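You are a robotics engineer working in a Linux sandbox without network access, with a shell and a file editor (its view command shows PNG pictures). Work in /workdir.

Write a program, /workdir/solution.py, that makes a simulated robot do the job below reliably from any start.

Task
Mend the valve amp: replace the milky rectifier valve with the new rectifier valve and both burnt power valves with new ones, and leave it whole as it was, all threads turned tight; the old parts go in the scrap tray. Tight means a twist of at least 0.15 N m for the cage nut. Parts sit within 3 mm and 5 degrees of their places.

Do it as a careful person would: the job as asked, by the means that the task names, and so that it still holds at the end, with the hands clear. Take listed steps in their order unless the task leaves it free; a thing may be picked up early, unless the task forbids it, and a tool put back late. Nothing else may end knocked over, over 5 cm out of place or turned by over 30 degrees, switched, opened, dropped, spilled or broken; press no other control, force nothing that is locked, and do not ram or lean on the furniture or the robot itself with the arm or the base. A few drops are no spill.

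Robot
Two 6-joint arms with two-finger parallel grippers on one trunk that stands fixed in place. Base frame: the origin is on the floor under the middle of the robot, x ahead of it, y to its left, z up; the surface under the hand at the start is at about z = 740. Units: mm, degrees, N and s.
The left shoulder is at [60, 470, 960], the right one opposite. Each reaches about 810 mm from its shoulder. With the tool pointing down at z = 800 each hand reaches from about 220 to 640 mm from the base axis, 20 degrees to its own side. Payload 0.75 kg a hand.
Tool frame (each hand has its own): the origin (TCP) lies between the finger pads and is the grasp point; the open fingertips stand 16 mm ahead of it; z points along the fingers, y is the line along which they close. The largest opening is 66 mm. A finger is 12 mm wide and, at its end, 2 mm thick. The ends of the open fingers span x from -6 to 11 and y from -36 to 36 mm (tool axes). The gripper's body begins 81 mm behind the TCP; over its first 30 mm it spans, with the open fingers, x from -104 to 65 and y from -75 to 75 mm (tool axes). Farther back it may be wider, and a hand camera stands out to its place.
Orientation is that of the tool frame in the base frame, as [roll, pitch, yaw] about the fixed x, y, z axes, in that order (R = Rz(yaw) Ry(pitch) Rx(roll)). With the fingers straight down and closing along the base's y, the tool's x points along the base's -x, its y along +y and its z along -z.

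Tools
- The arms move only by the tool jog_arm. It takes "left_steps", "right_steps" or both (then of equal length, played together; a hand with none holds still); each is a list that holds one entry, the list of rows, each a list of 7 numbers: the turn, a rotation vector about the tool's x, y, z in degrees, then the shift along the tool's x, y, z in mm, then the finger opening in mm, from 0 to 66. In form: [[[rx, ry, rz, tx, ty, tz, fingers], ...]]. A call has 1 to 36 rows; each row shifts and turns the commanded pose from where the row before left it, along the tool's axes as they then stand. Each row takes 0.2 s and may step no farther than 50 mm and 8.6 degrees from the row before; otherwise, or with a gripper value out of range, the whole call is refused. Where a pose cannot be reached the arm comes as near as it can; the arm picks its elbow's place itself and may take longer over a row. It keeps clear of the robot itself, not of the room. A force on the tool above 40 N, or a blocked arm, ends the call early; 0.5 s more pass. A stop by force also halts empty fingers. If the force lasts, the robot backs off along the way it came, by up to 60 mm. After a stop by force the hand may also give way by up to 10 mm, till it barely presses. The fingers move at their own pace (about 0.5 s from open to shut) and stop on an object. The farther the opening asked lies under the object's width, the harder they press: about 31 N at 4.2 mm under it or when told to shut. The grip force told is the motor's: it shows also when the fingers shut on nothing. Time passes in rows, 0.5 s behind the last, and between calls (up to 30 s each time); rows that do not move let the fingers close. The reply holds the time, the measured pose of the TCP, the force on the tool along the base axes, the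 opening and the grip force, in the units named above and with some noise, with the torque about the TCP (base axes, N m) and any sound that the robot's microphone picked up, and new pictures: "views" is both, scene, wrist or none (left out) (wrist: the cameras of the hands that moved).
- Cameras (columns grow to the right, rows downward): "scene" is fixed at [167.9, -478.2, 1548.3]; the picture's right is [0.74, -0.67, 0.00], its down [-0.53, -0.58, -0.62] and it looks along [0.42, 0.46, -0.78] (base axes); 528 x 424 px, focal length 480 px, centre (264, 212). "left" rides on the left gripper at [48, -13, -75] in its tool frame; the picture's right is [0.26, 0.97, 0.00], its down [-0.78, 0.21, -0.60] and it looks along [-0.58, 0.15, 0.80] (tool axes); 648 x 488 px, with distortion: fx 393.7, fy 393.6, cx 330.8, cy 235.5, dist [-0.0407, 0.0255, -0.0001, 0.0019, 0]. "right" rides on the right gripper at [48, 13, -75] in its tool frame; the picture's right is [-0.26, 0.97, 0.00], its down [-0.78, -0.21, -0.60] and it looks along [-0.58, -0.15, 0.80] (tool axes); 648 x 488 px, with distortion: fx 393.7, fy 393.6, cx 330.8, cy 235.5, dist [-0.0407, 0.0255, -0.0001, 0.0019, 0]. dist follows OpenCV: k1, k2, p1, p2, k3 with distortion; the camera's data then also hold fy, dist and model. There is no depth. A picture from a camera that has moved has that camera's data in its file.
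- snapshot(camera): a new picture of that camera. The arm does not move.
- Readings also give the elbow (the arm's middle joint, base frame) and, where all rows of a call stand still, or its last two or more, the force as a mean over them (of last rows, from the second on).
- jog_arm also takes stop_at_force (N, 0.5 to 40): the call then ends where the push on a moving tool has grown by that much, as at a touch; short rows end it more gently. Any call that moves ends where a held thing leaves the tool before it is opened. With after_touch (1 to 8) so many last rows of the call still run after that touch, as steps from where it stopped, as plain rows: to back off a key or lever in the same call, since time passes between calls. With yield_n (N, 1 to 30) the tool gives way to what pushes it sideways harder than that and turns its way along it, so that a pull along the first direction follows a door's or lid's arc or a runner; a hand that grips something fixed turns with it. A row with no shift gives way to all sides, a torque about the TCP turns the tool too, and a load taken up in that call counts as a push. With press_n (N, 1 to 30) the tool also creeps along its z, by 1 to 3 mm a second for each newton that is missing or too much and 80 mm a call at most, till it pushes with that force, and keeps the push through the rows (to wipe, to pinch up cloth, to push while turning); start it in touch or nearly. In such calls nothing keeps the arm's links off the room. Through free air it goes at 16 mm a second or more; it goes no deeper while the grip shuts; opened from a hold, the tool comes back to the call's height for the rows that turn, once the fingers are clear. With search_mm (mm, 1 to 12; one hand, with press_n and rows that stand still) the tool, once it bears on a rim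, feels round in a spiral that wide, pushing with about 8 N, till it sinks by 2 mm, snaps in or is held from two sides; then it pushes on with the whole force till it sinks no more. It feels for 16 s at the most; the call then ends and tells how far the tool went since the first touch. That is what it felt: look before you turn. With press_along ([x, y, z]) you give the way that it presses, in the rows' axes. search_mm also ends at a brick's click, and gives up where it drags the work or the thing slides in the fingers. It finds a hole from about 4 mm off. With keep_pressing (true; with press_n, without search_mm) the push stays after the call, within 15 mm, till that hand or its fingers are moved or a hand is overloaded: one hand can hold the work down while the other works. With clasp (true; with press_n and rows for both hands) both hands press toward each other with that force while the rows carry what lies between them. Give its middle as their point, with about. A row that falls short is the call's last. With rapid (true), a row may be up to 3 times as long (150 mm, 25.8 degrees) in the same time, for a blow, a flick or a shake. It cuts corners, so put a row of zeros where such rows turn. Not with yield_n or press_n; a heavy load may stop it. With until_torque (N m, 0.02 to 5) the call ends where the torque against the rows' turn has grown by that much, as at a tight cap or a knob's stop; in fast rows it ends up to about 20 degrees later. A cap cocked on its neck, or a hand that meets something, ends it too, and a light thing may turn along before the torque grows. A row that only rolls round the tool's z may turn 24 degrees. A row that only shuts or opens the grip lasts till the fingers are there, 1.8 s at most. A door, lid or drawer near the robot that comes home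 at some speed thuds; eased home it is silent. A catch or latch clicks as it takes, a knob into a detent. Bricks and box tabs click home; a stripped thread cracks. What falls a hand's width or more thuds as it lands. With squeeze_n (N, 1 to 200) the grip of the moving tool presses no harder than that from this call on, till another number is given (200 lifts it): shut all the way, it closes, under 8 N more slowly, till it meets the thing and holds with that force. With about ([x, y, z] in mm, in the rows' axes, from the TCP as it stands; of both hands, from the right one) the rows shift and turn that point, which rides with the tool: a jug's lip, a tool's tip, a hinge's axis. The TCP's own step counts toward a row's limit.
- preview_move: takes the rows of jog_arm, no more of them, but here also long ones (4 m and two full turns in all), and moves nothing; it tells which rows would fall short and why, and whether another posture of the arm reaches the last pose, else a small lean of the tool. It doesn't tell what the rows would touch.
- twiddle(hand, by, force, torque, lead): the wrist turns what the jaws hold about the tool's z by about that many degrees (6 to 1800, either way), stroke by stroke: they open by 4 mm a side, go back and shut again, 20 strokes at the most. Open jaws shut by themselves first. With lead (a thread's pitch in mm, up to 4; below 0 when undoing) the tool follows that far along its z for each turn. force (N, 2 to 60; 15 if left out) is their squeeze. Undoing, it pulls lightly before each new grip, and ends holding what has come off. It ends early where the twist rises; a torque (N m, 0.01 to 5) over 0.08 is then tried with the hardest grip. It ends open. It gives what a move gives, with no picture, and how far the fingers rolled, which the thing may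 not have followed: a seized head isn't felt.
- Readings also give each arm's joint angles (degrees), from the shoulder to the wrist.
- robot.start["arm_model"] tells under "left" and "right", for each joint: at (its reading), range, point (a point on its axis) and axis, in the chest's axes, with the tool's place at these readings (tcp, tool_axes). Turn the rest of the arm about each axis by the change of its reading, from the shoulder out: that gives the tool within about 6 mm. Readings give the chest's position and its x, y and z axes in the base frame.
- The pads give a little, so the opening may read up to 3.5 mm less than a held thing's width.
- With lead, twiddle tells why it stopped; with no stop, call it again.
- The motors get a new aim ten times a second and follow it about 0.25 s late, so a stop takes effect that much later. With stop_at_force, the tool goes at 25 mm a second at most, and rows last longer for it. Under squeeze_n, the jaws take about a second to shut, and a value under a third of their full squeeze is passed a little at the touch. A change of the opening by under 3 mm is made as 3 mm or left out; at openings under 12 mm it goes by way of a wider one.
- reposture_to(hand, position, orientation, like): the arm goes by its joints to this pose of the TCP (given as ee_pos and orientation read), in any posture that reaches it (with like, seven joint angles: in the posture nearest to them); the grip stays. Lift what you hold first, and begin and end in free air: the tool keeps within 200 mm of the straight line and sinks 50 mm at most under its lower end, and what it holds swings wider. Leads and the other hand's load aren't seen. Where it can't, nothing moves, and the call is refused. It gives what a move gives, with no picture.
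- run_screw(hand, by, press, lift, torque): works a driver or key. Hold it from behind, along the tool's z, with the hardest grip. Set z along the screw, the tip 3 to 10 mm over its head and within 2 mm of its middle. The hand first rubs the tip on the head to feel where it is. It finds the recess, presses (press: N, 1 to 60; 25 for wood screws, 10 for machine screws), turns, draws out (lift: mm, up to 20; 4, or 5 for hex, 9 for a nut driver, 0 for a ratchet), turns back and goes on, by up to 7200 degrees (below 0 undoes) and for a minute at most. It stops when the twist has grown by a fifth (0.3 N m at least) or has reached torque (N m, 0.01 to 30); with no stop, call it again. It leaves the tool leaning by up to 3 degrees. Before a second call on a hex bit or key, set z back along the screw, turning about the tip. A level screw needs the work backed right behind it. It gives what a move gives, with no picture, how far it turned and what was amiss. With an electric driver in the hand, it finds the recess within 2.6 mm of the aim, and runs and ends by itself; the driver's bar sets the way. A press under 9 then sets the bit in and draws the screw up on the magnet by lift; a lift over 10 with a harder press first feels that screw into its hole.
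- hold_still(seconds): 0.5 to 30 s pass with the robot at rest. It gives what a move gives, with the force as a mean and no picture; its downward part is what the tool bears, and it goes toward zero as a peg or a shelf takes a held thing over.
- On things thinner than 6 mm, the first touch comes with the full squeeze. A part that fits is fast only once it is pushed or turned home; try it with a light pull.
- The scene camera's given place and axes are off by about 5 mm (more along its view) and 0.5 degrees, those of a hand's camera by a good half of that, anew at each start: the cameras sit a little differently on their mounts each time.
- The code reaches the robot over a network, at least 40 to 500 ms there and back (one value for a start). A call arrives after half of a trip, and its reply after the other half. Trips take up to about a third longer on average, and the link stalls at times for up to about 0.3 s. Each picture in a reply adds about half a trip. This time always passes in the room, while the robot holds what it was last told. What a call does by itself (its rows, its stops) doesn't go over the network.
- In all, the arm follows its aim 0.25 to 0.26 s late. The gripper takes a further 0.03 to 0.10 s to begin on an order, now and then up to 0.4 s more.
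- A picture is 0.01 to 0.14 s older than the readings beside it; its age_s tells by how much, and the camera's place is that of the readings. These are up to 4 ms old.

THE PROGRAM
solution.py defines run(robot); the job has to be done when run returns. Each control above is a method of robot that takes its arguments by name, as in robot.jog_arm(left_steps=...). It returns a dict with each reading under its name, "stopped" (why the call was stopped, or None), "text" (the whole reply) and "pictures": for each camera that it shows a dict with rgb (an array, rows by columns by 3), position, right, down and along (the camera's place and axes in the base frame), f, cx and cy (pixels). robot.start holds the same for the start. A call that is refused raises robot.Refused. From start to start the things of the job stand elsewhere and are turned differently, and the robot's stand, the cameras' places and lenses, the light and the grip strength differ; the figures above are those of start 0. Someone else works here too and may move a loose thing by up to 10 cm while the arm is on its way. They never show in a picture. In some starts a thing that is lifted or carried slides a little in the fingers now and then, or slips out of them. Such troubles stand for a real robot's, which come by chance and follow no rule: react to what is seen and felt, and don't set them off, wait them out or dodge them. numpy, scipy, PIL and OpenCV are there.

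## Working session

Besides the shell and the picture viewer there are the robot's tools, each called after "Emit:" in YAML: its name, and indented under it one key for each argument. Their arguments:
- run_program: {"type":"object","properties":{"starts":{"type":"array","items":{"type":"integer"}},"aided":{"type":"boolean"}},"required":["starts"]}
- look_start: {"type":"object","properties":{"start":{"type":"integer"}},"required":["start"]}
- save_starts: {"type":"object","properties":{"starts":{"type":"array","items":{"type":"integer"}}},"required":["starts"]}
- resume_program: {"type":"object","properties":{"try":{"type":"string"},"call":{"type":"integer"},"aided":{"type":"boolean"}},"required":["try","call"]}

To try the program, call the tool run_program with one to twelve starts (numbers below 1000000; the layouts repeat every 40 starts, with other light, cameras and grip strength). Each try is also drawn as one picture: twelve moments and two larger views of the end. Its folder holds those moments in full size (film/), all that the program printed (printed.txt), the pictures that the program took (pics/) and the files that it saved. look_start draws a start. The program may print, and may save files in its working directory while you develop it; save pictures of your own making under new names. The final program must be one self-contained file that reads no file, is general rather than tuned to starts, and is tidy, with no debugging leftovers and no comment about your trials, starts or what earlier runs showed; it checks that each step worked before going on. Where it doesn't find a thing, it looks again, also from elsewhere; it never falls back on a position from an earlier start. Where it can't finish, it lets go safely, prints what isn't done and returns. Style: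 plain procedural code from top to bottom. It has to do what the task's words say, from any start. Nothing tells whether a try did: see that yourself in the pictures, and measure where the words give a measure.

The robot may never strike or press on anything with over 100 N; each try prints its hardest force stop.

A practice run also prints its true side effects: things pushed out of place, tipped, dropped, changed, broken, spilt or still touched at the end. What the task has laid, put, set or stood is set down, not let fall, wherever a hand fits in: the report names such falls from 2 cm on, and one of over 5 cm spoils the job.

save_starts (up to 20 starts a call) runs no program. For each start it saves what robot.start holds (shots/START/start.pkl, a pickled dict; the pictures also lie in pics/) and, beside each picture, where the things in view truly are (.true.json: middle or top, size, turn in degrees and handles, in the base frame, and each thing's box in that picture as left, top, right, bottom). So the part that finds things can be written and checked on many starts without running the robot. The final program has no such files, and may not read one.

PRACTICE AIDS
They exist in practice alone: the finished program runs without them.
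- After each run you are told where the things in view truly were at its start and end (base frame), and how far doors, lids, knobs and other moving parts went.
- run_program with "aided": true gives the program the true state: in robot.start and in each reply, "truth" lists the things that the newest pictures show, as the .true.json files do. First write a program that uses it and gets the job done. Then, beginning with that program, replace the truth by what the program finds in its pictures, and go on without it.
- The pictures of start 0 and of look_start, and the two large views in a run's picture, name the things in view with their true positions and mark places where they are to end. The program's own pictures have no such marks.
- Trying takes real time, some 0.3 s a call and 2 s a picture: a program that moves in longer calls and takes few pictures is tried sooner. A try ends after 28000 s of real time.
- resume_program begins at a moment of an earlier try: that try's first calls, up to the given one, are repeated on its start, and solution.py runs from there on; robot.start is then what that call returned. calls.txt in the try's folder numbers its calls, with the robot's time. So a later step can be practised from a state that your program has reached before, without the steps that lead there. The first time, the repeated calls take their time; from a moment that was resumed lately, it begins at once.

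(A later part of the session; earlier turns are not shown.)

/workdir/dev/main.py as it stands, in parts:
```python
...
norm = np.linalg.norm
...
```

Emit:
run_program:
  starts: [3,9,14,22,27,32,36,38]

```text
start 3: the program ran to its end; ended at 1276 s after 514 calls; force stops 0; side effects: none; picture: runs/063_start3/film.png
truly, at the start (base frame, mm): valve cage middle [501.0, -50.0, 854.0], turned -90.0 degrees; new rectifier valve middle [508.0, -266.0, 789.0], turned -79.0 degrees; new power valve middle [445.0, -279.0, 785.0], turned -79.0 degrees; new power valve middle [382.0, -291.0, 785.0], turned -79.0 degrees; cage nut middle [501.0, -174.0, 806.0], turned -90.0 degrees; milky rectifier valve middle [501.0, 7.0, 841.0], turned -90.0 degrees; burnt power valve middle [501.0, -50.0, 837.0], turned -90.0 degrees; burnt power valve middle [501.0, -107.0, 837.0], turned -90.0 degrees; scrap tray top [537.0, 230.0, 744.0], turned -90.0 degrees; valve holder middle [445.0, -279.0, 748.0], turned -79.0 degrees; valve amplifier middle [540.0, -50.0, 800.0], turned -90.0 degrees; scrap tray middle [537.0, 230.0, 755.0], turned -90.0 degrees
truly, at the end (base frame, mm): valve cage middle [500.0, -49.0, 854.0], turned -91.0 degrees; new rectifier valve middle [500.0, 8.0, 841.0], turned -105.0 degrees; new power valve middle [500.0, -49.0, 837.0], turned -91.0 degrees; new power valve middle [499.0, -106.0, 837.0], turned -91.0 degrees; cage nut middle [499.0, -173.0, 806.0], turned -161.0 degrees; milky rectifier valve middle [542.0, 269.0, 761.0], turned 86.0 degrees; burnt power valve middle [544.0, 229.0, 759.0], turned 75.0 degrees; burnt power valve middle [542.0, 191.0, 759.0], turned 86.0 degrees; scrap tray top [536.0, 229.0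, 744.0], turned -90.0 degrees; valve holder middle [458.0, -275.0, 748.0], turned -79.0 degrees; tailpiece spacer middle [472.0, -385.0, 746.0], turned -90.0 degrees; scrap tray middle [536.0, 229.0, 755.0], turned -90.0 degrees; thumbwheel middle [472.0, -440.0, 746.0], turned -90.0 degrees; power plug middle [310.0, 515.0, 746.0], turned 80.0 degrees; thumb nut middle [527.0, -385.0, 748.0], turned -90.0 degrees; power lead middle [409.0, 535.0, 743.0]
[159] BELIEF tray [-64.6 -26.9] 11
[174] look failed in scrap_valve
[174] Trouble: the scrap tray isn't where it was.
[187] look failed in scrap_valve
[187] Trouble: the scrap tray isn't where it was.
[237] BELIEF holder [ 41.9 -10.1] 12
[241] Trouble: the new valve has moved.
[285] Trouble: the new valve has moved.
[361] BELIEF cage [ 24.2 -13.9] -13
[364] Trouble: the cage has moved.
[411] BELIEF nut [29.1 -7.6] -3
[414] Trouble: the nut has moved.
[513] The amp is mended.

start 9: the program ran to its end; ended at 1560 s after 549 calls; force stops 0; side effects: none; picture: runs/063_start9/film.png
truly, at the start (base frame, mm): valve cage middle [501.0, -50.0, 854.0], turned -90.0 degrees; new rectifier valve middle [513.0, -296.0, 789.0], turned -100.0 degrees; new power valve middle [450.0, -285.0, 785.0], turned -100.0 degrees; new power valve middle [387.0, -274.0, 785.0], turned -100.0 degrees; cage nut middle [501.0, -174.0, 806.0], turned -90.0 degrees; milky rectifier valve middle [501.0, 7.0, 841.0], turned -90.0 degrees; burnt power valve middle [501.0, -50.0, 837.0], turned -90.0 degrees; burnt power valve middle [501.0, -107.0, 837.0], turned -90.0 degrees; scrap tray top [537.0, 230.0, 744.0], turned -90.0 degrees; valve holder middle [450.0, -285.0, 748.0], turned -100.0 degrees; valve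 amplifier middle [540.0, -50.0, 800.0], turned -90.0 degrees; scrap tray middle [537.0, 230.0, 755.0], turned -90.0 degrees; thumb nut middle [527.0, -385.0, 748.0], turned -90.0 degrees
truly, at the end (base frame, mm): valve cage middle [501.0, -50.0, 854.0], turned -90.0 degrees; new rectifier valve middle [501.0, 7.0, 841.0], turned -91.0 degrees; new power valve middle [500.0, -107.0, 837.0], turned -90.0 degrees; new power valve middle [501.0, -50.0, 837.0], turned -91.0 degrees; cage nut middle [500.0, -174.0, 806.0], turned -12.0 degrees; milky rectifier valve middle [540.0, 266.0, 761.0], turned 88.0 degrees; burnt power valve middle [513.0, 235.0, 759.0], turned 78.0 degrees; burnt power valve middle [539.0, 186.0, 759.0], turned 86.0 degrees; scrap tray top [536.0, 226.0, 744.0], turned -89.0 degrees; valve holder middle [461.0, -282.0, 748.0], turned -101.0 degrees; tailpiece spacer middle [472.0, -385.0, 746.0], turned -90.0 degrees; thumbwheel middle [472.0, -440.0, 746.0], turned -90.0 degrees; thumb nut middle [527.0, -385.0, 748.0], turned -90.0 degrees; scrap tray middle [536.0, 226.0, 755.0], turned -89.0 degrees; thumbwheel middle [472.0, -495.0, 746.0], turned -90.0 degrees; thumb nut middle [527.0, -440.0, 748.0], turned -90.0 degrees
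[156] BELIEF tray [-31.6  29.1] -10
[237] BELIEF holder [-65.2   8. ] -7
[275] look failed in sight
[275] Trouble: the new valve isn't where it was.
[286] look failed in confirm
[291] look failed in confirm
[298] look failed in sight
[298] Trouble: the new valve isn't where it was.
[309] look failed in confirm
[314] look failed in confirm
[319] look failed in confirm
[326] look failed in confirm
[328] look failed in survey_view
[331] look failed in confirm
[336] look failed in confirm
[341] look failed in confirm
[346] look failed in confirm
[387] BELIEF cage [32.5 67.8] 0
[390] look failed in sight
[390] Trouble: the cage isn't where it was.
[439] BELIEF nut [-17.5  62.3] 13
[442] look failed in sight
[442] Trouble: the nut isn't where it was.
[548] The amp is mended.

start 14: the program ran to its end; ended at 1354 s after 494 calls; force stops 0; side effects: none; picture: runs/063_start14/film.png
truly, at the start (base frame, mm): valve cage middle [501.0, -50.0, 854.0], turned -90.0 degrees; new rectifier valve middle [571.0, -272.0, 789.0], turned -86.0 degrees; new power valve middle [507.0, -277.0, 785.0], turned -86.0 degrees; new power valve middle [443.0, -281.0, 785.0], turned -86.0 degrees; cage nut middle [501.0, -174.0, 806.0], turned -90.0 degrees; milky rectifier valve middle [501.0, 7.0, 841.0], turned -90.0 degrees; burnt power valve middle [501.0, -50.0, 837.0], turned -90.0 degrees; burnt power valve middle [501.0, -107.0, 837.0], turned -90.0 degrees; scrap tray top [537.0, 230.0, 744.0], turned -90.0 degrees; valve amplifier middle [540.0, -50.0, 800.0], turned -90.0 degrees; valve holder middle [507.0, -277.0, 748.0], turned -86.0 degrees; scrap tray middle [537.0, 230.0, 755.0], turned -90.0 degrees
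truly, at the end (base frame, mm): valve cage middle [502.0, -50.0, 854.0], turned -90.0 degrees; new rectifier valve middle [502.0, 8.0, 841.0], turned -91.0 degrees; new power valve middle [501.0, -49.0, 837.0], turned -92.0 degrees; new power valve middle [501.0, -106.0, 837.0], turned -91.0 degrees; cage nut middle [501.0, -173.0, 806.0], turned 66.0 degrees; milky rectifier valve middle [544.0, 267.0, 761.0], turned 84.0 degrees; burnt power valve middle [545.0, 229.0, 759.0], turned 78.0 degrees; burnt power valve middle [545.0, 189.0, 759.0], turned 88.0 degrees; scrap tray top [536.0, 226.0, 744.0], turned -89.0 degrees; tailpiece spacer middle [472.0, -385.0, 746.0], turned -90.0 degrees; valve holder middle [516.0, -273.0, 748.0], turned -85.0 degrees; thumbwheel middle [472.0, -440.0, 746.0], turned -90.0 degrees; thumb nut middle [527.0, -385.0, 748.0], turned -90.0 degrees; power plug middle [310.0, 515.0, 746.0], turned 80.0 degrees; scrap tray middle [536.0, 226.0, 755.0], turned -89.0 degrees; thumbwheel middle [472.0, -495.0, 746.0], turned -90.0 degrees
[129] BELIEF tray [-13.   59.8] -13
[145] look failed in scrap_valve
[145] Trouble: the scrap tray isn't where it was.
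[153] look failed in survey_view
[155] look failed in survey_view
[156] look failed in confirm
[160] look failed in survey_view
[285] BELIEF holder [-17.3 -44.5] -2
[288] Trouble: the new valve has moved.
[328] BELIEF cage [-64.9 -48.9] -8
[331] look failed in sight
[331] Trouble: the cage isn't where it was.
[389] BELIEF nut [-22.2  19.3] 13
[392] Trouble: the nut has moved.
[493] The amp is mended.

start 22: the program ran to its end; ended at 1360 s after 496 calls; force stops 0; side effects: none; picture: runs/063_start22/film.png
truly, at the start (base frame, mm): valve cage middle [501.0, -50.0, 854.0], turned -90.0 degrees; new rectifier valve middle [563.0, -319.0, 789.0], turned -93.0 degrees; new power valve middle [499.0, -316.0, 785.0], turned -93.0 degrees; new power valve middle [436.0, -313.0, 785.0], turned -93.0 degrees; cage nut middle [501.0, -174.0, 806.0], turned -90.0 degrees; milky rectifier valve middle [501.0, 7.0, 841.0], turned -90.0 degrees; burnt power valve middle [501.0, -50.0, 837.0], turned -90.0 degrees; burnt power valve middle [501.0, -107.0, 837.0], turned -90.0 degrees; scrap tray top [537.0, 230.0, 744.0], turned -90.0 degrees; valve amplifier middle [540.0, -50.0, 800.0], turned -90.0 degrees; valve holder middle [499.0, -316.0, 748.0], turned -93.0 degrees; scrap tray middle [537.0, 230.0, 755.0], turned -90.0 degrees; tailpiece spacer middle [472.0, -385.0, 746.0], turned -90.0 degrees
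truly, at the end (base frame, mm): valve cage middle [501.0, -49.0, 854.0], turned -90.0 degrees; new rectifier valve middle [501.0, 7.0, 841.0], turned -90.0 degrees; new power valve middle [501.0, -50.0, 837.0], turned -91.0 degrees; new power valve middle [500.0, -107.0, 837.0], turned -91.0 degrees; cage nut middle [500.0, -174.0, 806.0], turned -10.0 degrees; milky rectifier valve middle [544.0, 265.0, 761.0], turned 86.0 degrees; burnt power valve middle [541.0, 227.0, 759.0], turned 77.0 degrees; burnt power valve middle [543.0, 185.0, 759.0], turned 86.0 degrees; scrap tray top [536.0, 225.0, 744.0], turned -89.0 degrees; tailpiece spacer middle [472.0, -385.0, 746.0], turned -90.0 degrees; valve holder middle [511.0, -313.0, 748.0], turned -92.0 degrees; thumbwheel middle [472.0, -440.0, 746.0], turned -90.0 degrees; scrap tray middle [536.0, 225.0, 755.0], turned -89.0 degrees; thumb nut middle [527.0, -385.0, 748.0], turned -90.0 degrees; thumbwheel middle [472.0, -495.0, 746.0], turned -90.0 degrees; power lead middle [409.0, 535.0, 743.0]
[157] BELIEF tray [-67.6  36.1] 6
[173] look failed in scrap_valve
[173] Trouble: the scrap tray isn't where it was.
[252] BELIEF holder [-68.7 -15.2] 12
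[255] look failed in sight
[255] Trouble: the new valve isn't where it was.
[331] BELIEF cage [-67.  -42.8] -3
[334] look failed in sight
[334] Trouble: the cage isn't where it was.
[383] BELIEF nut [-6.9 73.6] 8
[386] look failed in sight
[386] Trouble: the nut isn't where it was.
[495] The amp is mended.

start 27: the program ran to its end; ended at 1204 s after 483 calls; force stops 0; side effects: none; picture: runs/063_start27/film.png
truly, at the start (base frame, mm): valve cage middle [501.0, -50.0, 854.0], turned -90.0 degrees; new rectifier valve middle [494.0, -262.0, 789.0], turned -71.0 degrees; new power valve middle [434.0, -283.0, 785.0], turned -71.0 degrees; new power valve middle [373.0, -304.0, 785.0], turned -71.0 degrees; cage nut middle [501.0, -174.0, 806.0], turned -90.0 degrees; milky rectifier valve middle [501.0, 7.0, 841.0], turned -90.0 degrees; burnt power valve middle [501.0, -50.0, 837.0], turned -90.0 degrees; burnt power valve middle [501.0, -107.0, 837.0], turned -90.0 degrees; scrap tray top [537.0, 230.0, 744.0], turned -90.0 degrees; power plug middle [310.0, 630.0, 746.0], turned -60.0 degrees; power lead middle [409.0, 610.0, 743.0]; power plug middle [310.0, 590.0, 746.0], turned 80.0 degrees; valve holder middle [434.0, -283.0, 748.0], turned -71.0 degrees; power plug middle [310.0, 555.0, 746.0], turned -60.0 degrees; power lead middle [409.0, 535.0, 743.0]; power plug middle [310.0, 515.0, 746.0], turned 80.0 degrees
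truly, at the end (base frame, mm): valve cage middle [501.0, -50.0, 854.0], turned -90.0 degrees; new rectifier valve middle [501.0, 7.0, 841.0], turned -91.0 degrees; new power valve middle [501.0, -50.0, 837.0], turned -91.0 degrees; new power valve middle [501.0, -107.0, 837.0], turned -91.0 degrees; cage nut middle [501.0, -174.0, 806.0], turned 34.0 degrees; milky rectifier valve middle [541.0, 271.0, 761.0], turned 79.0 degrees; burnt power valve middle [542.0, 231.0, 759.0], turned 77.0 degrees; burnt power valve middle [543.0, 189.0, 759.0], turned 87.0 degrees; scrap tray top [536.0, 227.0, 744.0], turned -89.0 degrees; valve holder middle [447.0, -277.0, 748.0], turned -70.0 degrees; tailpiece spacer middle [472.0, -385.0, 746.0], turned -90.0 degrees; scrap tray middle [536.0, 227.0, 755.0], turned -89.0 degrees; thumbwheel middle [472.0, -440.0, 746.0], turned -90.0 degrees; power plug middle [310.0, 515.0, 746.0], turned 80.0 degrees; thumb nut middle [527.0, -385.0, 748.0], turned -90.0 degrees; thumbwheel middle [472.0, -495.0, 746.0], turned -90.0 degrees
[181] BELIEF tray [-25.1  14. ] -10
[278] BELIEF holder [  1.7 -23.4] 7
[281] Trouble: the new valve has moved.
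[324] BELIEF cage [ 28.5 -80. ] -11
[327] Trouble: the cage has moved.
[374] BELIEF nut [-33.4 -43.8] -4
[377] Trouble: the nut has moved.
[482] The amp is mended.

start 32: the program ran to its end; ended at 1198 s after 483 calls; force stops 0; side effects: none; picture: runs/063_start32/film.png
truly, at the start (base frame, mm): valve cage middle [501.0, -50.0, 854.0], turned -90.0 degrees; new rectifier valve middle [593.0, -257.0, 789.0], turned -78.0 degrees; new power valve middle [530.0, -270.0, 785.0], turned -78.0 degrees; new power valve middle [468.0, -283.0, 785.0], turned -78.0 degrees; cage nut middle [501.0, -174.0, 806.0], turned -90.0 degrees; milky rectifier valve middle [501.0, 7.0, 841.0], turned -90.0 degrees; burnt power valve middle [501.0, -50.0, 837.0], turned -90.0 degrees; burnt power valve middle [501.0, -107.0, 837.0], turned -90.0 degrees; scrap tray top [537.0, 230.0, 744.0], turned -90.0 degrees; valve holder middle [530.0, -270.0, 748.0], turned -78.0 degrees; valve amplifier middle [540.0, -50.0, 800.0], turned -90.0 degrees; tailpiece spacer middle [472.0, -385.0, 746.0], turned -90.0 degrees; thumb nut middle [527.0, -385.0, 748.0], turned -90.0 degrees; scrap tray middle [537.0, 230.0, 755.0], turned -90.0 degrees; thumbwheel middle [472.0, -440.0, 746.0], turned -90.0 degrees
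truly, at the end (base frame, mm): valve cage middle [502.0, -50.0, 854.0], turned -90.0 degrees; new rectifier valve middle [501.0, 7.0, 841.0], turned -90.0 degrees; new power valve middle [501.0, -50.0, 837.0], turned -90.0 degrees; new power valve middle [501.0, -107.0, 837.0], turned -90.0 degrees; cage nut middle [502.0, -174.0, 806.0], turned 173.0 degrees; milky rectifier valve middle [542.0, 267.0, 761.0], turned 86.0 degrees; burnt power valve middle [545.0, 229.0, 759.0], turned 75.0 degrees; burnt power valve middle [544.0, 186.0, 759.0], turned 87.0 degrees; scrap tray top [536.0, 225.0, 744.0], turned -89.0 degrees; tailpiece spacer middle [472.0, -385.0, 746.0], turned -90.0 degrees; thumbwheel middle [472.0, -440.0, 746.0], turned -90.0 degrees; thumb nut middle [527.0, -385.0, 748.0], turned -90.0 degrees; valve holder middle [540.0, -266.0, 748.0], turned -78.0 degrees; power plug middle [310.0, 515.0, 746.0], turned 80.0 degrees; scrap tray middle [536.0, 225.0, 755.0], turned -89.0 degrees; thumb nut middle [527.0, -440.0, 748.0], turned -90.0 degrees
[158] BELIEF tray [-0.1 83.7] 9
[173] look failed in scrap_valve
[173] Trouble: the scrap tray isn't where it was.
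[184] look failed in survey_view
[185] look failed in confirm
[258] BELIEF holder [ -0.5 -28. ] -1
[261] Trouble: the new valve has moved.
[332] BELIEF cage [-74.1  -1.2] 6
[335] Trouble: the cage has moved.
[377] BELIEF nut [-24.9   2.9] -8
[380] Trouble: the nut has moved.
[482] The amp is mended.

start 36: the program ran to its end; ended at 1302 s after 506 calls; force stops 0; side effects: none; picture: runs/063_start36/film.png
truly, at the start (base frame, mm): valve cage middle [501.0, -50.0, 854.0], turned -90.0 degrees; new rectifier valve middle [545.0, -249.0, 789.0], turned -78.0 degrees; new power valve middle [483.0, -263.0, 785.0], turned -78.0 degrees; new power valve middle [420.0, -276.0, 785.0], turned -78.0 degrees; cage nut middle [501.0, -174.0, 806.0], turned -90.0 degrees; milky rectifier valve middle [501.0, 7.0, 841.0], turned -90.0 degrees; burnt power valve middle [501.0, -50.0, 837.0], turned -90.0 degrees; burnt power valve middle [501.0, -107.0, 837.0], turned -90.0 degrees; scrap tray top [537.0, 230.0, 744.0], turned -90.0 degrees; valve holder middle [483.0, -263.0, 748.0], turned -78.0 degrees; tailpiece spacer middle [472.0, -385.0, 746.0], turned -90.0 degrees; thumb nut middle [527.0, -385.0, 748.0], turned -90.0 degrees; thumbwheel middle [472.0, -440.0, 746.0], turned -90.0 degrees; valve amplifier middle [540.0, -50.0, 800.0], turned -90.0 degrees; thumb nut middle [527.0, -440.0, 748.0], turned -90.0 degrees; tone knob middle [582.0, -385.0, 750.0], turned -90.0 degrees
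truly, at the end (base frame, mm): valve cage middle [502.0, -50.0, 854.0], turned -90.0 degrees; new rectifier valve middle [501.0, 7.0, 841.0], turned -90.0 degrees; new power valve middle [501.0, -50.0, 837.0], turned -91.0 degrees; new power valve middle [501.0, -107.0, 837.0], turned -91.0 degrees; cage nut middle [501.0, -174.0, 806.0], turned 107.0 degrees; milky rectifier valve middle [540.0, 269.0, 761.0], turned 78.0 degrees; burnt power valve middle [541.0, 230.0, 759.0], turned 78.0 degrees; burnt power valve middle [542.0, 188.0, 759.0], turned 87.0 degrees; scrap tray top [536.0, 227.0, 744.0], turned -89.0 degrees; tailpiece spacer middle [472.0, -385.0, 746.0], turned -90.0 degrees; valve holder middle [495.0, -259.0, 748.0], turned -77.0 degrees; thumbwheel middle [472.0, -440.0, 746.0], turned -90.0 degrees; scrap tray middle [536.0, 227.0, 755.0], turned -89.0 degrees; thumb nut middle [527.0, -385.0, 748.0], turned -90.0 degrees; thumbwheel middle [472.0, -495.0, 746.0], turned -90.0 degrees; thumb nut middle [527.0, -440.0, 748.0], turned -90.0 degrees
[177] BELIEF tray [-27.2  84.4] -3
[193] look failed in scrap_valve
[193] Trouble: the scrap tray isn't where it was.
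[205] look failed in confirm
[210] look failed in confirm
[225] BELIEF holder [-30.6 -54.3] 15
[229] look failed in sight
[229] Trouble: the new valve isn't where it was.
[341] BELIEF cage [-40.1  36.8] 3
[344] look failed in sight
[344] Trouble: the cage isn't where it was.
[390] BELIEF nut [-51.1  62.7] 8
[393] look failed in sight
[393] Trouble: the nut isn't where it was.
[505] The amp is mended.

start 38: the program ran to its end; ended at 1190 s after 480 calls; force stops 0; side effects: none; picture: runs/063_start38/film.png
truly, at the start (base frame, mm): valve cage middle [501.0, -50.0, 854.0], turned -90.0 degrees; new rectifier valve middle [618.0, -307.0, 789.0], turned -100.0 degrees; new power valve middle [555.0, -296.0, 785.0], turned -100.0 degrees; new power valve middle [492.0, -284.0, 785.0], turned -100.0 degrees; cage nut middle [501.0, -174.0, 806.0], turned -90.0 degrees; milky rectifier valve middle [501.0, 7.0, 841.0], turned -90.0 degrees; burnt power valve middle [501.0, -50.0, 837.0], turned -90.0 degrees; burnt power valve middle [501.0, -107.0, 837.0], turned -90.0 degrees; scrap tray top [537.0, 230.0, 744.0], turned -90.0 degrees; tailpiece spacer middle [472.0, -385.0, 746.0], turned -90.0 degrees; valve holder middle [555.0, -296.0, 748.0], turned -100.0 degrees; valve amplifier middle [540.0, -50.0, 800.0], turned -90.0 degrees; thumb nut middle [527.0, -385.0, 748.0], turned -90.0 degrees; thumbwheel middle [472.0, -440.0, 746.0], turned -90.0 degrees; tone knob middle [582.0, -385.0, 750.0], turned -90.0 degrees; thumb nut middle [527.0, -440.0, 748.0], turned -90.0 degrees
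truly, at the end (base frame, mm): valve cage middle [502.0, -50.0, 854.0], turned -90.0 degrees; new rectifier valve middle [502.0, 8.0, 841.0], turned -91.0 degrees; new power valve middle [502.0, -49.0, 837.0], turned -90.0 degrees; new power valve middle [502.0, -106.0, 837.0], turned -95.0 degrees; cage nut middle [502.0, -173.0, 806.0], turned 170.0 degrees; milky rectifier valve middle [542.0, 258.0, 761.0], turned 75.0 degrees; burnt power valve middle [541.0, 224.0, 759.0], turned 74.0 degrees; burnt power valve middle [541.0, 185.0, 759.0], turned 87.0 degrees; scrap tray top [536.0, 225.0, 744.0], turned -89.0 degrees; tailpiece spacer middle [472.0, -385.0, 746.0], turned -90.0 degrees; thumbwheel middle [472.0, -440.0, 746.0], turned -90.0 degrees; thumb nut middle [527.0, -385.0, 748.0], turned -90.0 degrees; power plug middle [310.0, 515.0, 746.0], turned 80.0 degrees; scrap tray middle [536.0, 225.0, 755.0], turned -89.0 degrees; thumbwheel middle [472.0, -495.0, 746.0], turned -90.0 degrees; valve holder middle [563.0, -293.0, 748.0], turned -98.0 degrees
[129] BELIEF tray [-36.8  -7.5] -9
[200] BELIEF holder [ 65.6 -38.2] -11
[204] look failed in sight
[204] Trouble: the new valve isn't where it was.
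[314] BELIEF cage [21.5 34.2] 8
[317] Trouble: the cage has moved.
[325] Trouble: the cage has moved.
[373] BELIEF nut [-7.2 64.3] 10
[376] look failed in sight
[376] Trouble: the nut isn't where it was.
[479] The amp is mended.
```

```bash
cd /workdir; cat > /tmp/g.py <<'EOF'
import glob,re,numpy as np,collections
np.set_printoptions(precision=1,suppress=True,linewidth=200)
L=collections.defaultdict(list)
for f in sorted(glob.glob('/workdir/runs/0[456]*/trace.txt')):
    if int(f.split('/')[3][:3]) not in (41,42,43,45,46,53,62): continue
    for l in open(f):
        if ' LOOK ' in l and ' ok ' in l:
            g=re.findall(r' (nut|cage|old\d|new\d|tray|holder) [\d.]+/\d+ d\[([^\]]*)\]',l)
            if g:
                d=np.array(g[0][1].split(),float); L[l.split()[3],g[0][0][:3]].append((np.linalg.norm(d[:3]),np.linalg.norm(d[3:])))
for k,v in sorted(L.items()): v=np.array(v); print(k,len(v),np.sort(v[:,0])[::-1][:6],np.sort(v[:,1])[::-1][:4])
EOF
python3 /tmp/g.py; grep -E "LOOK (sight|scrap)|BELIEF|Trouble" runs/063_start3/trace.txt | sed -n '/BELIEF holder/,/BELIEF cage/p' | cut -c1-210; grep -A14 "BELIEF tray" runs/063_start9/trace.txt | head -1;  grep "LOOK scrap" runs/063_start9/trace.txt | cut -c1-200
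```

```text
('check_home', 'cag') 42 [7.  6.7 6.1 2.2 1.5 1.5] [3.1 3.1 3.1 0.8]
('check_home', 'new') 116 [0.5 0.5 0.5 0.5 0.5 0.5] [0.8 0.7 0.7 0.5]
('check_home', 'nut') 40 [1.4 1.4 1.2 1.2 1.1 1.1] [0.3 0.2 0.2 0.2]
('confirm', 'cag') 11 [2.1 1.9 1.1 1.1 1.  1. ] [2.  0.8 0.5 0.3]
('confirm', 'hol') 44 [1.7 1.4 1.3 1.3 1.2 1.1] [0.2 0.1 0.1 0.1]
('confirm', 'new') 7 [2.2 0.5 0.5 0.5 0.4 0.4] [0.9 0.7 0.3 0.3]
('confirm', 'nut') 22 [1.6 1.2 1.  1.  0.9 0.9] [2.5 2.  1.  0.8]
('confirm', 'old') 8 [1.8 1.6 1.3 1.1 0.7 0.6] [14.1  1.   0.9  0.6]
('confirm', 'tra') 44 [2.6 2.2 2.2 2.1 1.9 1.9] [0.8 0.6 0.4 0.4]
('mate', 'cag') 116 [5.  4.  2.6 1.8 1.5 1.3] [0.8 0.7 0.6 0.5]
('mate', 'new') 253 [3.5 2.8 2.5 2.4 2.1 1.8] [1.1 1.  0.8 0.8]
('mate', 'nut') 90 [1.9 1.6 1.5 1.4 1.3 1.3] [1.9 1.9 1.6 1.5]
('put_cage_on', 'cag') 86 [6.7 5.2 3.9 3.  2.7 2.4] [1.4 1.3 0.9 0.8]
('put_down', 'cag') 92 [7.1 5.4 4.8 4.8 4.5 4.1] [2.5 2.3 2.1 2.1]
('put_down', 'nut') 107 [4.4 3.3 2.4 1.9 1.7 1.7] [3.8 3.1 2.8 2.7]
('put_down', 'old') 2 [0.6 0.4] [0.5 0.2]
('scrap_valve', 'old') 118 [26.3 22.   8.7  8.3  7.   6.9] [11.7  7.   6.7  6.3]
('scrap_valve', 'tra') 126 [4.7 3.9 3.8 3.6 3.4 3.3] [1.  0.8 0.7 0.6]
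('sight', 'cag') 232 [10.9  8.3  6.8  6.7  5.9  5.8] [3.7 3.1 1.8 1.7]
('sight', 'hol') 236 [7.  5.6 5.5 5.4 5.  5. ] [2.1 1.8 1.8 1.7]
('sight', 'new') 3 [3.8 1.3 1.3] [8.1 3.7 2.3]
('sight', 'nut') 353 [55.8  7.4  6.   3.2  2.8  2.6] [22.1 21.7  2.3  1.7]
('sight', 'old') 251 [2.5 2.5 1.9 1.  0.5 0.4] [1.5 1.4 0.6 0.5]
('tighten_nut', 'nut') 234 [1.5 1.2 1.  1.  1.  0.9] [0. 0. 0. 0.]
[237 640s] BELIEF holder [ 41.9 -10.1] 12
[241 656s] LOOK sight ok amp 0.83/308 r[ 0.4 -2.1  2.6 -0.1 -0.1 -0.3] holder 0.18/17 d[-31.8   7.8   0.    0.    0.    3. ] new0 0.70/105 d[-0.4  0.  -0.2 -0.2  0.   0. ] 2.3s
[241 656s] Trouble: the new valve has moved.
[249 669s] LOOK sight ok amp 0.83/337 r[-0.5  1.4  0.3 -0.2 -0.   0.2] holder 0.04/27 d[-0.3 -0.2  0.   0.   0.   0.5] new0 0.65/120 d[-0.  0. -0. -0.  0. -0.] 1.8s
[251 672s] LOOK sight ok amp 0.82/330 r[-0.8  0.9 -0.2 -0.1 -0.1  0. ] holder 0.07/29 d[-0.1 -0.2  0.   0.   0.   0.3] new0 0.76/152 d[ 0.  0. -0. -0.  0. -0.] 2.4s
[285 741s] LOOK sight ok amp 0.94/224 r[ 1.   0.3  0.7 -0.1 -0.1 -0.2] holder 0.88/87 d[  5.2  16.    0.    0.    0.  -15. ] new1 0.75/99 d[-0.1 -0.1 -0.2 -0.  -0.  -0. ] 3.2s
[285 741s] Trouble: the new valve has moved.
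[293 754s] LOOK sight ok amp 0.92/338 r[-0.6  0.7  0.2 -0.2 -0.1  0. ] holder 0.91/77 d[-0.2  0.2  0.   0.   0.  -0.1] new1 0.75/106 d[ 0.2 -0.1  0.   0.   0.  -0. ] 1.5s
[295 757s] LOOK sight ok amp 0.87/325 r[-0.6  0.6 -0.  -0.2 -0.  -0. ] holder 0.87/82 d[ 0.  -0.1  0.   0.   0.  -0. ] new1 0.71/136 d[-0.  0. -0. -0.  0. -0.] 1.7s
[331 830s] LOOK sight ok amp 0.93/269 r[ 1.2  1.3  0.6 -0.1 -0.1  0. ] holder 0.74/81 d[5.2 1.  0.  0.  0.  0.3] new2 0.79/107 d[-0.1 -0.1 -0.1 -0.  -0.   0. ] 1.5s
[333 833s] LOOK sight ok amp 0.87/234 r[-0.5  0.6  0.4 -0.1 -0.1  0. ] holder 0.74/90 d[0.  0.1 0.  0.  0.  0.1] new2 0.76/144 d[-0.1 -0.1  0.1 -0.   0.   0. ] 2.4s
[361 887s] BELIEF cage [ 24.2 -13.9] -13
[156 441s] BELIEF tray [-31.6  29.1] -10
[147 424s] LOOK scrap_valve ok amp 1.00/31 l[-1.5  0.1  0.2 -0.   0.  -0. ] tray 1.00/106 d[-1.4 -0.3  0.   0.   0.   0.4] old0 0.53/113 d[-1.1  0.3  0.1  0.4  1.5 -0. ] 1.3s
[156 441s] LOOK scrap_valve ok amp 1.00/27 l[-2.   0.  -0.6 -0.2 -0.  -0. ] old0 0.97/82 d[ 0.9 -2.7  3.  -0.5  4.8 -0. ] tray 1.00/169 d[ 0.2 -0.   0.   0.   0.   0. ] 1.1s
[171 478s] LOOK scrap_valve ok amp 1.00/40 l[-3.6 -0.7 -1.8 -0.6 -0.1 -0.3] tray 0.55/104 d[ 10.4 -27.6   0.    0.    0.    9.5] old1 0.88/120 d[-0.6 -0.2  0.1 -0.3  1.1  0.2] 2.0s
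[179 494s] LOOK scrap_valve ok amp 0.95/57 l[-1.8  0.1 -0.6  0.   0.  -0.2] old1 0.93/75 d[-2.6 -1.5  5.5 -0.4  8.  -0. ] tray 1.00/147 d[25.6 -0.3  0.   0.   0.   0.3] 1.8s
[194 531s] LOOK scrap_valve ok amp 0.91/77 l[-2.3 -0.1 -0.5 -0.1  0.  -0.1] tray 1.00/64 d[ 0.4  0.1  0.   0.   0.  -0. ] old2 0.88/118 d[-1.   0.1 -0.1 -0.2  0.5  0. ] 1.2s
[202 546s] LOOK scrap_valve ok amp 0.83/135 l[-2.7 -0.6 -0.9 -0.3 -0.  -0.1] old2 0.87/75 d[ 1.1  1.5  3.9  0.4  3.  -0. ] tray 1.00/154 d[-1.5 -3.9  0.   0.   0.   0.8] 2.0s
```

```bash
cd /workdir; ls; wc -l src/*.py; cat src/e_look.py
```

```text
bak
build.sh
dev
f.sh
mont.py
pics
runs
shots
solution.py
src
start0
tab.py
v
  103 src/a_geom.py
  102 src/b_shapes.py
  378 src/c_vision.py
  294 src/d_arm.py
  243 src/e_look.py
  444 src/f_job.py
   53 src/g_run.py
 1617 total


# ---------------------------------------------------------------- looking: what is where, and where the hands truly are

def warp_slopes(arm):
    return slopes_by(lambda warp: true_pose(arm, arm["joints"], warp), arm["warp"])


def facing(arm, target, way, tilt, distance):
    """The hand's pose at which its camera sees the target between the fingertips, from this far."""
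    pose, eye = hand_pose(0, 0, 0, way, tilt), arm["told_mount"][:3, 3]
    sight = ((0, 0, 10) - eye) / norm((0, 0, 10) - eye)
    return place(*target - carry(pose, eye + distance * sight)) @ pose


def photograph(arm):
    """Takes a picture with a hand's camera and frees the hand for a fit by the doubt about its pose."""
    picture = arm["picture"] = arm["robot"].snapshot(camera=arm["name"])["pictures"][arm["name"]]
    away = 1e3 if arm["learned"] is None else norm(gap_between(arm["learned"], where(arm)) * (1, 1, 1, 3, 3, 3))
    keep = np.where(np.arange(15) < 9, 1, 0.9 * np.exp(-away / 150))
    arm["warp"] *= keep
    arm["doubt"] = np.outer(keep, keep) * arm["doubt"] + np.diag((1 - keep ** 2) * WARP_DOUBT ** 2)
    set_joints(arm, camera_pose(picture) @ inv(arm["told_mount"]))
    slopes = warp_slopes(arm)
    arm["hand"]["spread"] = 1.2 * np.sqrt(np.diag(slopes @ arm["doubt"] @ slopes.T))
    return picture


def learn_warp(arm):
    """Changes the warp so that it gives the hand's fitted pose."""
    seen = where(arm)
    for _ in range(3):
        slopes = warp_slopes(arm)
        link = arm["doubt"] @ slopes.T
        arm["warp"] += link @ inv(slopes @ link) @ gap_between(true_pose(arm, arm["joints"]), seen)
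    noise = 9 * arm["hand"]["doubt"] + np.diag([0.04] * 3 + [0.005] * 3)
    arm["doubt"] -= link @ inv(slopes @ link + noise) @ link.T
    arm["hand"]["pose"], arm["hand"]["step"], arm["learned"] = seen, np.zeros(6), seen


def fix(thing, keep=True):
    """Ends a thing's fit: it stays as fitted, or else as it was."""
    if keep:
        thing["pose"] = own_pose(thing)
    thing["step"], thing["spread"] = np.zeros(6), np.zeros(6)


def attach(thing, parent, held=False):
    pose = world_pose(thing)
    thing.update(pose=pose if parent is None else inv(world_pose(parent)) @ pose, parent=parent, held=held)


def root_of(thing):
    return thing if thing["parent"] is None else root_of(thing["parent"])


def matches(cell, thing, share=0.5):
    """Whether a thing, with what stands on it, fitted the last pictures. Less is asked of an old valve in its socket,
    where it stands dark before dark things."""
    if among(thing, cell["old"]) and thing["parent"] is cell["amp"]:
        share *= 0.75
    return share_matched([other for other in cell["things"] if thing is other or thing is other["parent"]]) > share


def look(cell, arms, loose=()):
    """Fits the hands and the loose (thing, spread) pairs to new pictures of these hands' cameras.
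    Tells whether the hands and the first loose thing fit; a poor fit changes nothing."""
    roots = [cell["amp"], cell["left"]["hand"], cell["right"]["hand"]] + [root_of(thing) for thing, _ in loose]
    things = [thing for thing in cell["things"] if among(root_of(thing), roots)]
    views = [(photograph(arm), arm["camera"], things) for arm in arms]
    for thing, spread in loose:
        thing["spread"] = np.array(spread, float)

    def fits(share):
        return share_matched(things) > share and all(matches(cell, thing) for thing, _ in loose[:1])

    search(views)
    for unsure in (things, [thing for thing, _ in loose]):
        if unsure and not fits(0.62):
            for thing in unsure:
                thing["spread"] *= 2.5
            search(views)
    good = fits(0.5)
    for thing, _ in loose:
        fix(thing, good and matches(cell, thing))
    for arm in arms:
        if good:
            learn_warp(arm)
        fix(arm["hand"], False)
    return good


def calibrate_camera(arm):
    """Finds how the camera truly sits, from the fingers in its pictures at several openings."""
    robot, name = arm["robot"], arm["name"]
    shots = [(robot.start["pictures"][name], robot.start[name + "_finger_gap"])]
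    for opening in (20, 42, 66):
        set_grip(arm, opening)
        shots.append((robot.snapshot(camera=name)["pictures"][name], arm["gap"]))
    arm["told_mount"] = inv(forward(arm, arm["joints"])) @ camera_pose(shots[-1][0])
    camera = body(arm["told_mount"], spread=[2.6] * 3 + [0.3] * 3)
    fingers = [body(np.eye(4), hand_shape(gap, (-1, 0, -2))) for _, gap in shots]
    search([(picture, camera, [pair]) for (picture, _), pair in zip(shots, fingers)], 8)
    arm["camera"]["pose"] = own_pose(camera)
    return share_matched(fingers) > 0.65


def bearing(arm, point):
    """The compass direction from an arm's shoulder to a point."""
    return np.degrees(np.arctan2(point[1] - 470 * arm["side"], point[0] - 60))


def other_arm(cell, arm):
    return cell["right" if arm is cell["left"] else "left"]


def park(cell, arm):
    pose = hand_pose(320, 300 * arm["side"], 1020, -30 * arm["side"], 10)
    if norm(miss_of(arm, pose)) > 40:
        travel(cell, arm, pose)


def find_amp(cell, arm):
    """Seeks the amp with a hand's camera, to which it may seem to lean.
    Gives the hand's pose in the amp's axes, and the amp's pose on the table."""
    park(cell, other_arm(cell, arm))
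    stances = [turn(z=yaw) @ turn(y=tilt) for yaw in range(-30, 31, 5) for tilt in (-3, 3)]
    for y, way, tilt in ((0, 30, 8), (-90, 45, 20), (90, 30, 8), (0, 45, 15)):
        travel(cell, arm, facing(arm, (520, y * arm["side"], TABLE + 40), -way * arm["side"], tilt, 450))
        if not calibrate_camera(arm):
            continue
        picture = photograph(arm)
        amp = body(np.eye(4), amp_shape())
        cage = body(place(z=DECK), cage_shape(), amp)
        arm["hand"]["spread"] = np.array([12, 12, 12, 0.5, 0.5, 0.5])
        hunt([(picture, arm["camera"], [arm["hand"], amp, cage])], amp, stances, (520, 0, TABLE), 170, 10)
        hand, yaw = inv(own_pose(amp)) @ where(arm), heading(own_pose(amp))
        fix(arm["hand"], False)
        if amp["seen"] > 100 and min(share_matched([amp]), share_matched([cage])) > 0.5 and share_matched([amp, cage]) > 0.65:
            return hand, upright(*(where(arm) - turn(z=yaw) @ hand)[:2, 3], TABLE, yaw)
    raise Trouble("the amp wasn't found")


def peer(cell, arm, target, distance, aside=0):
    """Brings a hand's camera to see a point from this far. Tells whether it can."""
    for tilt in (0, 15, -15, 30):
        pose = facing(arm, target, bearing(arm, target) + aside, tilt, distance)
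        if ease(arm, pose) > 3 and clearance(cell, arm, [pose])[0] > 20:
            travel(cell, arm, pose)
            return True
    return False


def corners_of(thing):
    return np.concatenate([shape["points"] for shape in thing["parts"] if shape["solid"]])


def middle_of(thing):
    return (corners_of(thing).min(0) + corners_of(thing).max(0)) / 2


def all_but(cell, thing):
    """All that is known, but for the hands, a thing and what stands on it."""
    roots = thing, cell["left"]["hand"], cell["right"]["hand"]
    return [other for other in cell["things"] if not among(root_of(other), roots)]


def survey_view(cell, arm, thing):
    """A new view in which to hunt for a thing; whatever else is known can only hide it there."""
    look(cell, [arm])
    group = [other for other in cell["things"] if root_of(other) is thing]
    others = [body(world_pose(other), [dict(shape, looks=(None, None)) for shape in other["parts"]])
              for other in cell["things"] if not among(other, group)]
    camera = body(world_pose(arm["camera"]), spread=(1.5, 1.5, 1.5, 0, 0, 0))
    if "kind" in thing:
        mask(arm["picture"], camera, others)
    return arm["picture"], camera, group + others


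def settle(cell, thing):
    """Notes that a loose thing is in its seat, or rests flat on what is under it, if it was seen nearly so."""
    pose, middle, seat = thing["pose"], middle_of(thing), thing["seat"]
    if seat and norm((pose - world_pose(seat))[:2, 3]) < 8 and lean(pose) < 10:
        return attach(thing, seat["parent"])
    floor = floor_map(all_but(cell, thing))
    for tilt in thing["tilts"]:
        stance = turn(z=heading(pose)) @ turn(y=tilt) @ place(*-middle)
        flat = place(*resting(floor, thing, stance, carry(pose, [middle]))[0]) @ stance
        if norm(gap_between(flat, pose)) < 13:
            thing["pose"] = flat


def lose(cell, thing):
    """Notes that a thing has to be found, somewhere around where it was."""
    pose = world_pose(thing)
    thing.update(pose=upright(*pose[:2, 3], TABLE, heading(pose)), parent=None, held=False)
    cell["lost"] = thing


def seek(cell, views, thing, centre, reach, pitch):
    """Hunts for a thing in its seat and in all the ways that it can rest around a point. Tells whether it may be there."""
    stances = [turn(z=heading(cell["amp"]["pose"]) + yaw) @ turn(y=tilt) @ place(*-middle_of(thing))
               for tilt in thing["tilts"] for yaw in ([0] if thing["round"] and tilt % 180 == 0 else thing["yaws"])]
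    guesses = [world_pose(each) for each in (thing, thing["seat"]) if each]
    hunt(views, thing, stances, centre, reach, pitch, floor_map(all_but(cell, thing)), guesses)
    fix(thing)
    return matches(cell, thing, 0.4)


def confirm(cell, arm, thing, view):
    """Takes a closer look, from another side, at where a view shows a lost thing. Tells whether it is there."""
    target, size = carry(thing["pose"], middle_of(thing)), np.ptp(corners_of(thing), axis=0).max()
    if not any(peer(cell, arm, target, size + far, aside * arm["side"]) for aside in (-25, 25, 0) for far in (150, 230)):
        return False
    seek(cell, [survey_view(cell, arm, thing), view], thing, target, 15, 3)
    return look(cell, [arm], [(thing, doubt_about(thing))])


def find(cell, thing):
    """Seeks a thing ever farther around where it was, with one hand's camera and then the other's."""
    lose(cell, thing)
    last, views = thing["pose"], []
    for arm in thing["arm"], other_arm(cell, thing["arm"]):
        park(cell, other_arm(cell, arm))
        for x, y, aside in ((0, 0, 0), (0, 0, -50), (0, 0, 50), (-150, 0, 0), (0, 150, 0), (0, -150, 0),
                            (-150, 150, 0), (-150, -150, 0), (120, 0, 0)):
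            target, thing["pose"] = carry(last, (0, 0, 30)) + (x, y, 0), last
            if peer(cell, arm, target, 380, aside):
                views = [survey_view(cell, arm, thing)] + views[:2]
                if seek(cell, views, thing, target, 140, 5) and confirm(cell, arm, thing, views[0]):
                    cell["lost"] = None
                    return settle(cell, thing)
    raise Trouble(f"the {thing['name']} wasn't found")


def sight(cell, arm, thing):
    """Looks at a thing from nearby; it has to be about where it was."""
    root = root_of(thing)
    loose = [(root, doubt_about(root))] * (root is not cell["amp"]) + [(thing, IN_PLACE)] * (root is not thing)
    seen = look(cell, [arm], loose)
    if not (seen and matches(cell, thing)):
        lose(cell, thing if seen else loose[0][0])
        raise Trouble(f"the {thing['name']} isn't where it was")
```

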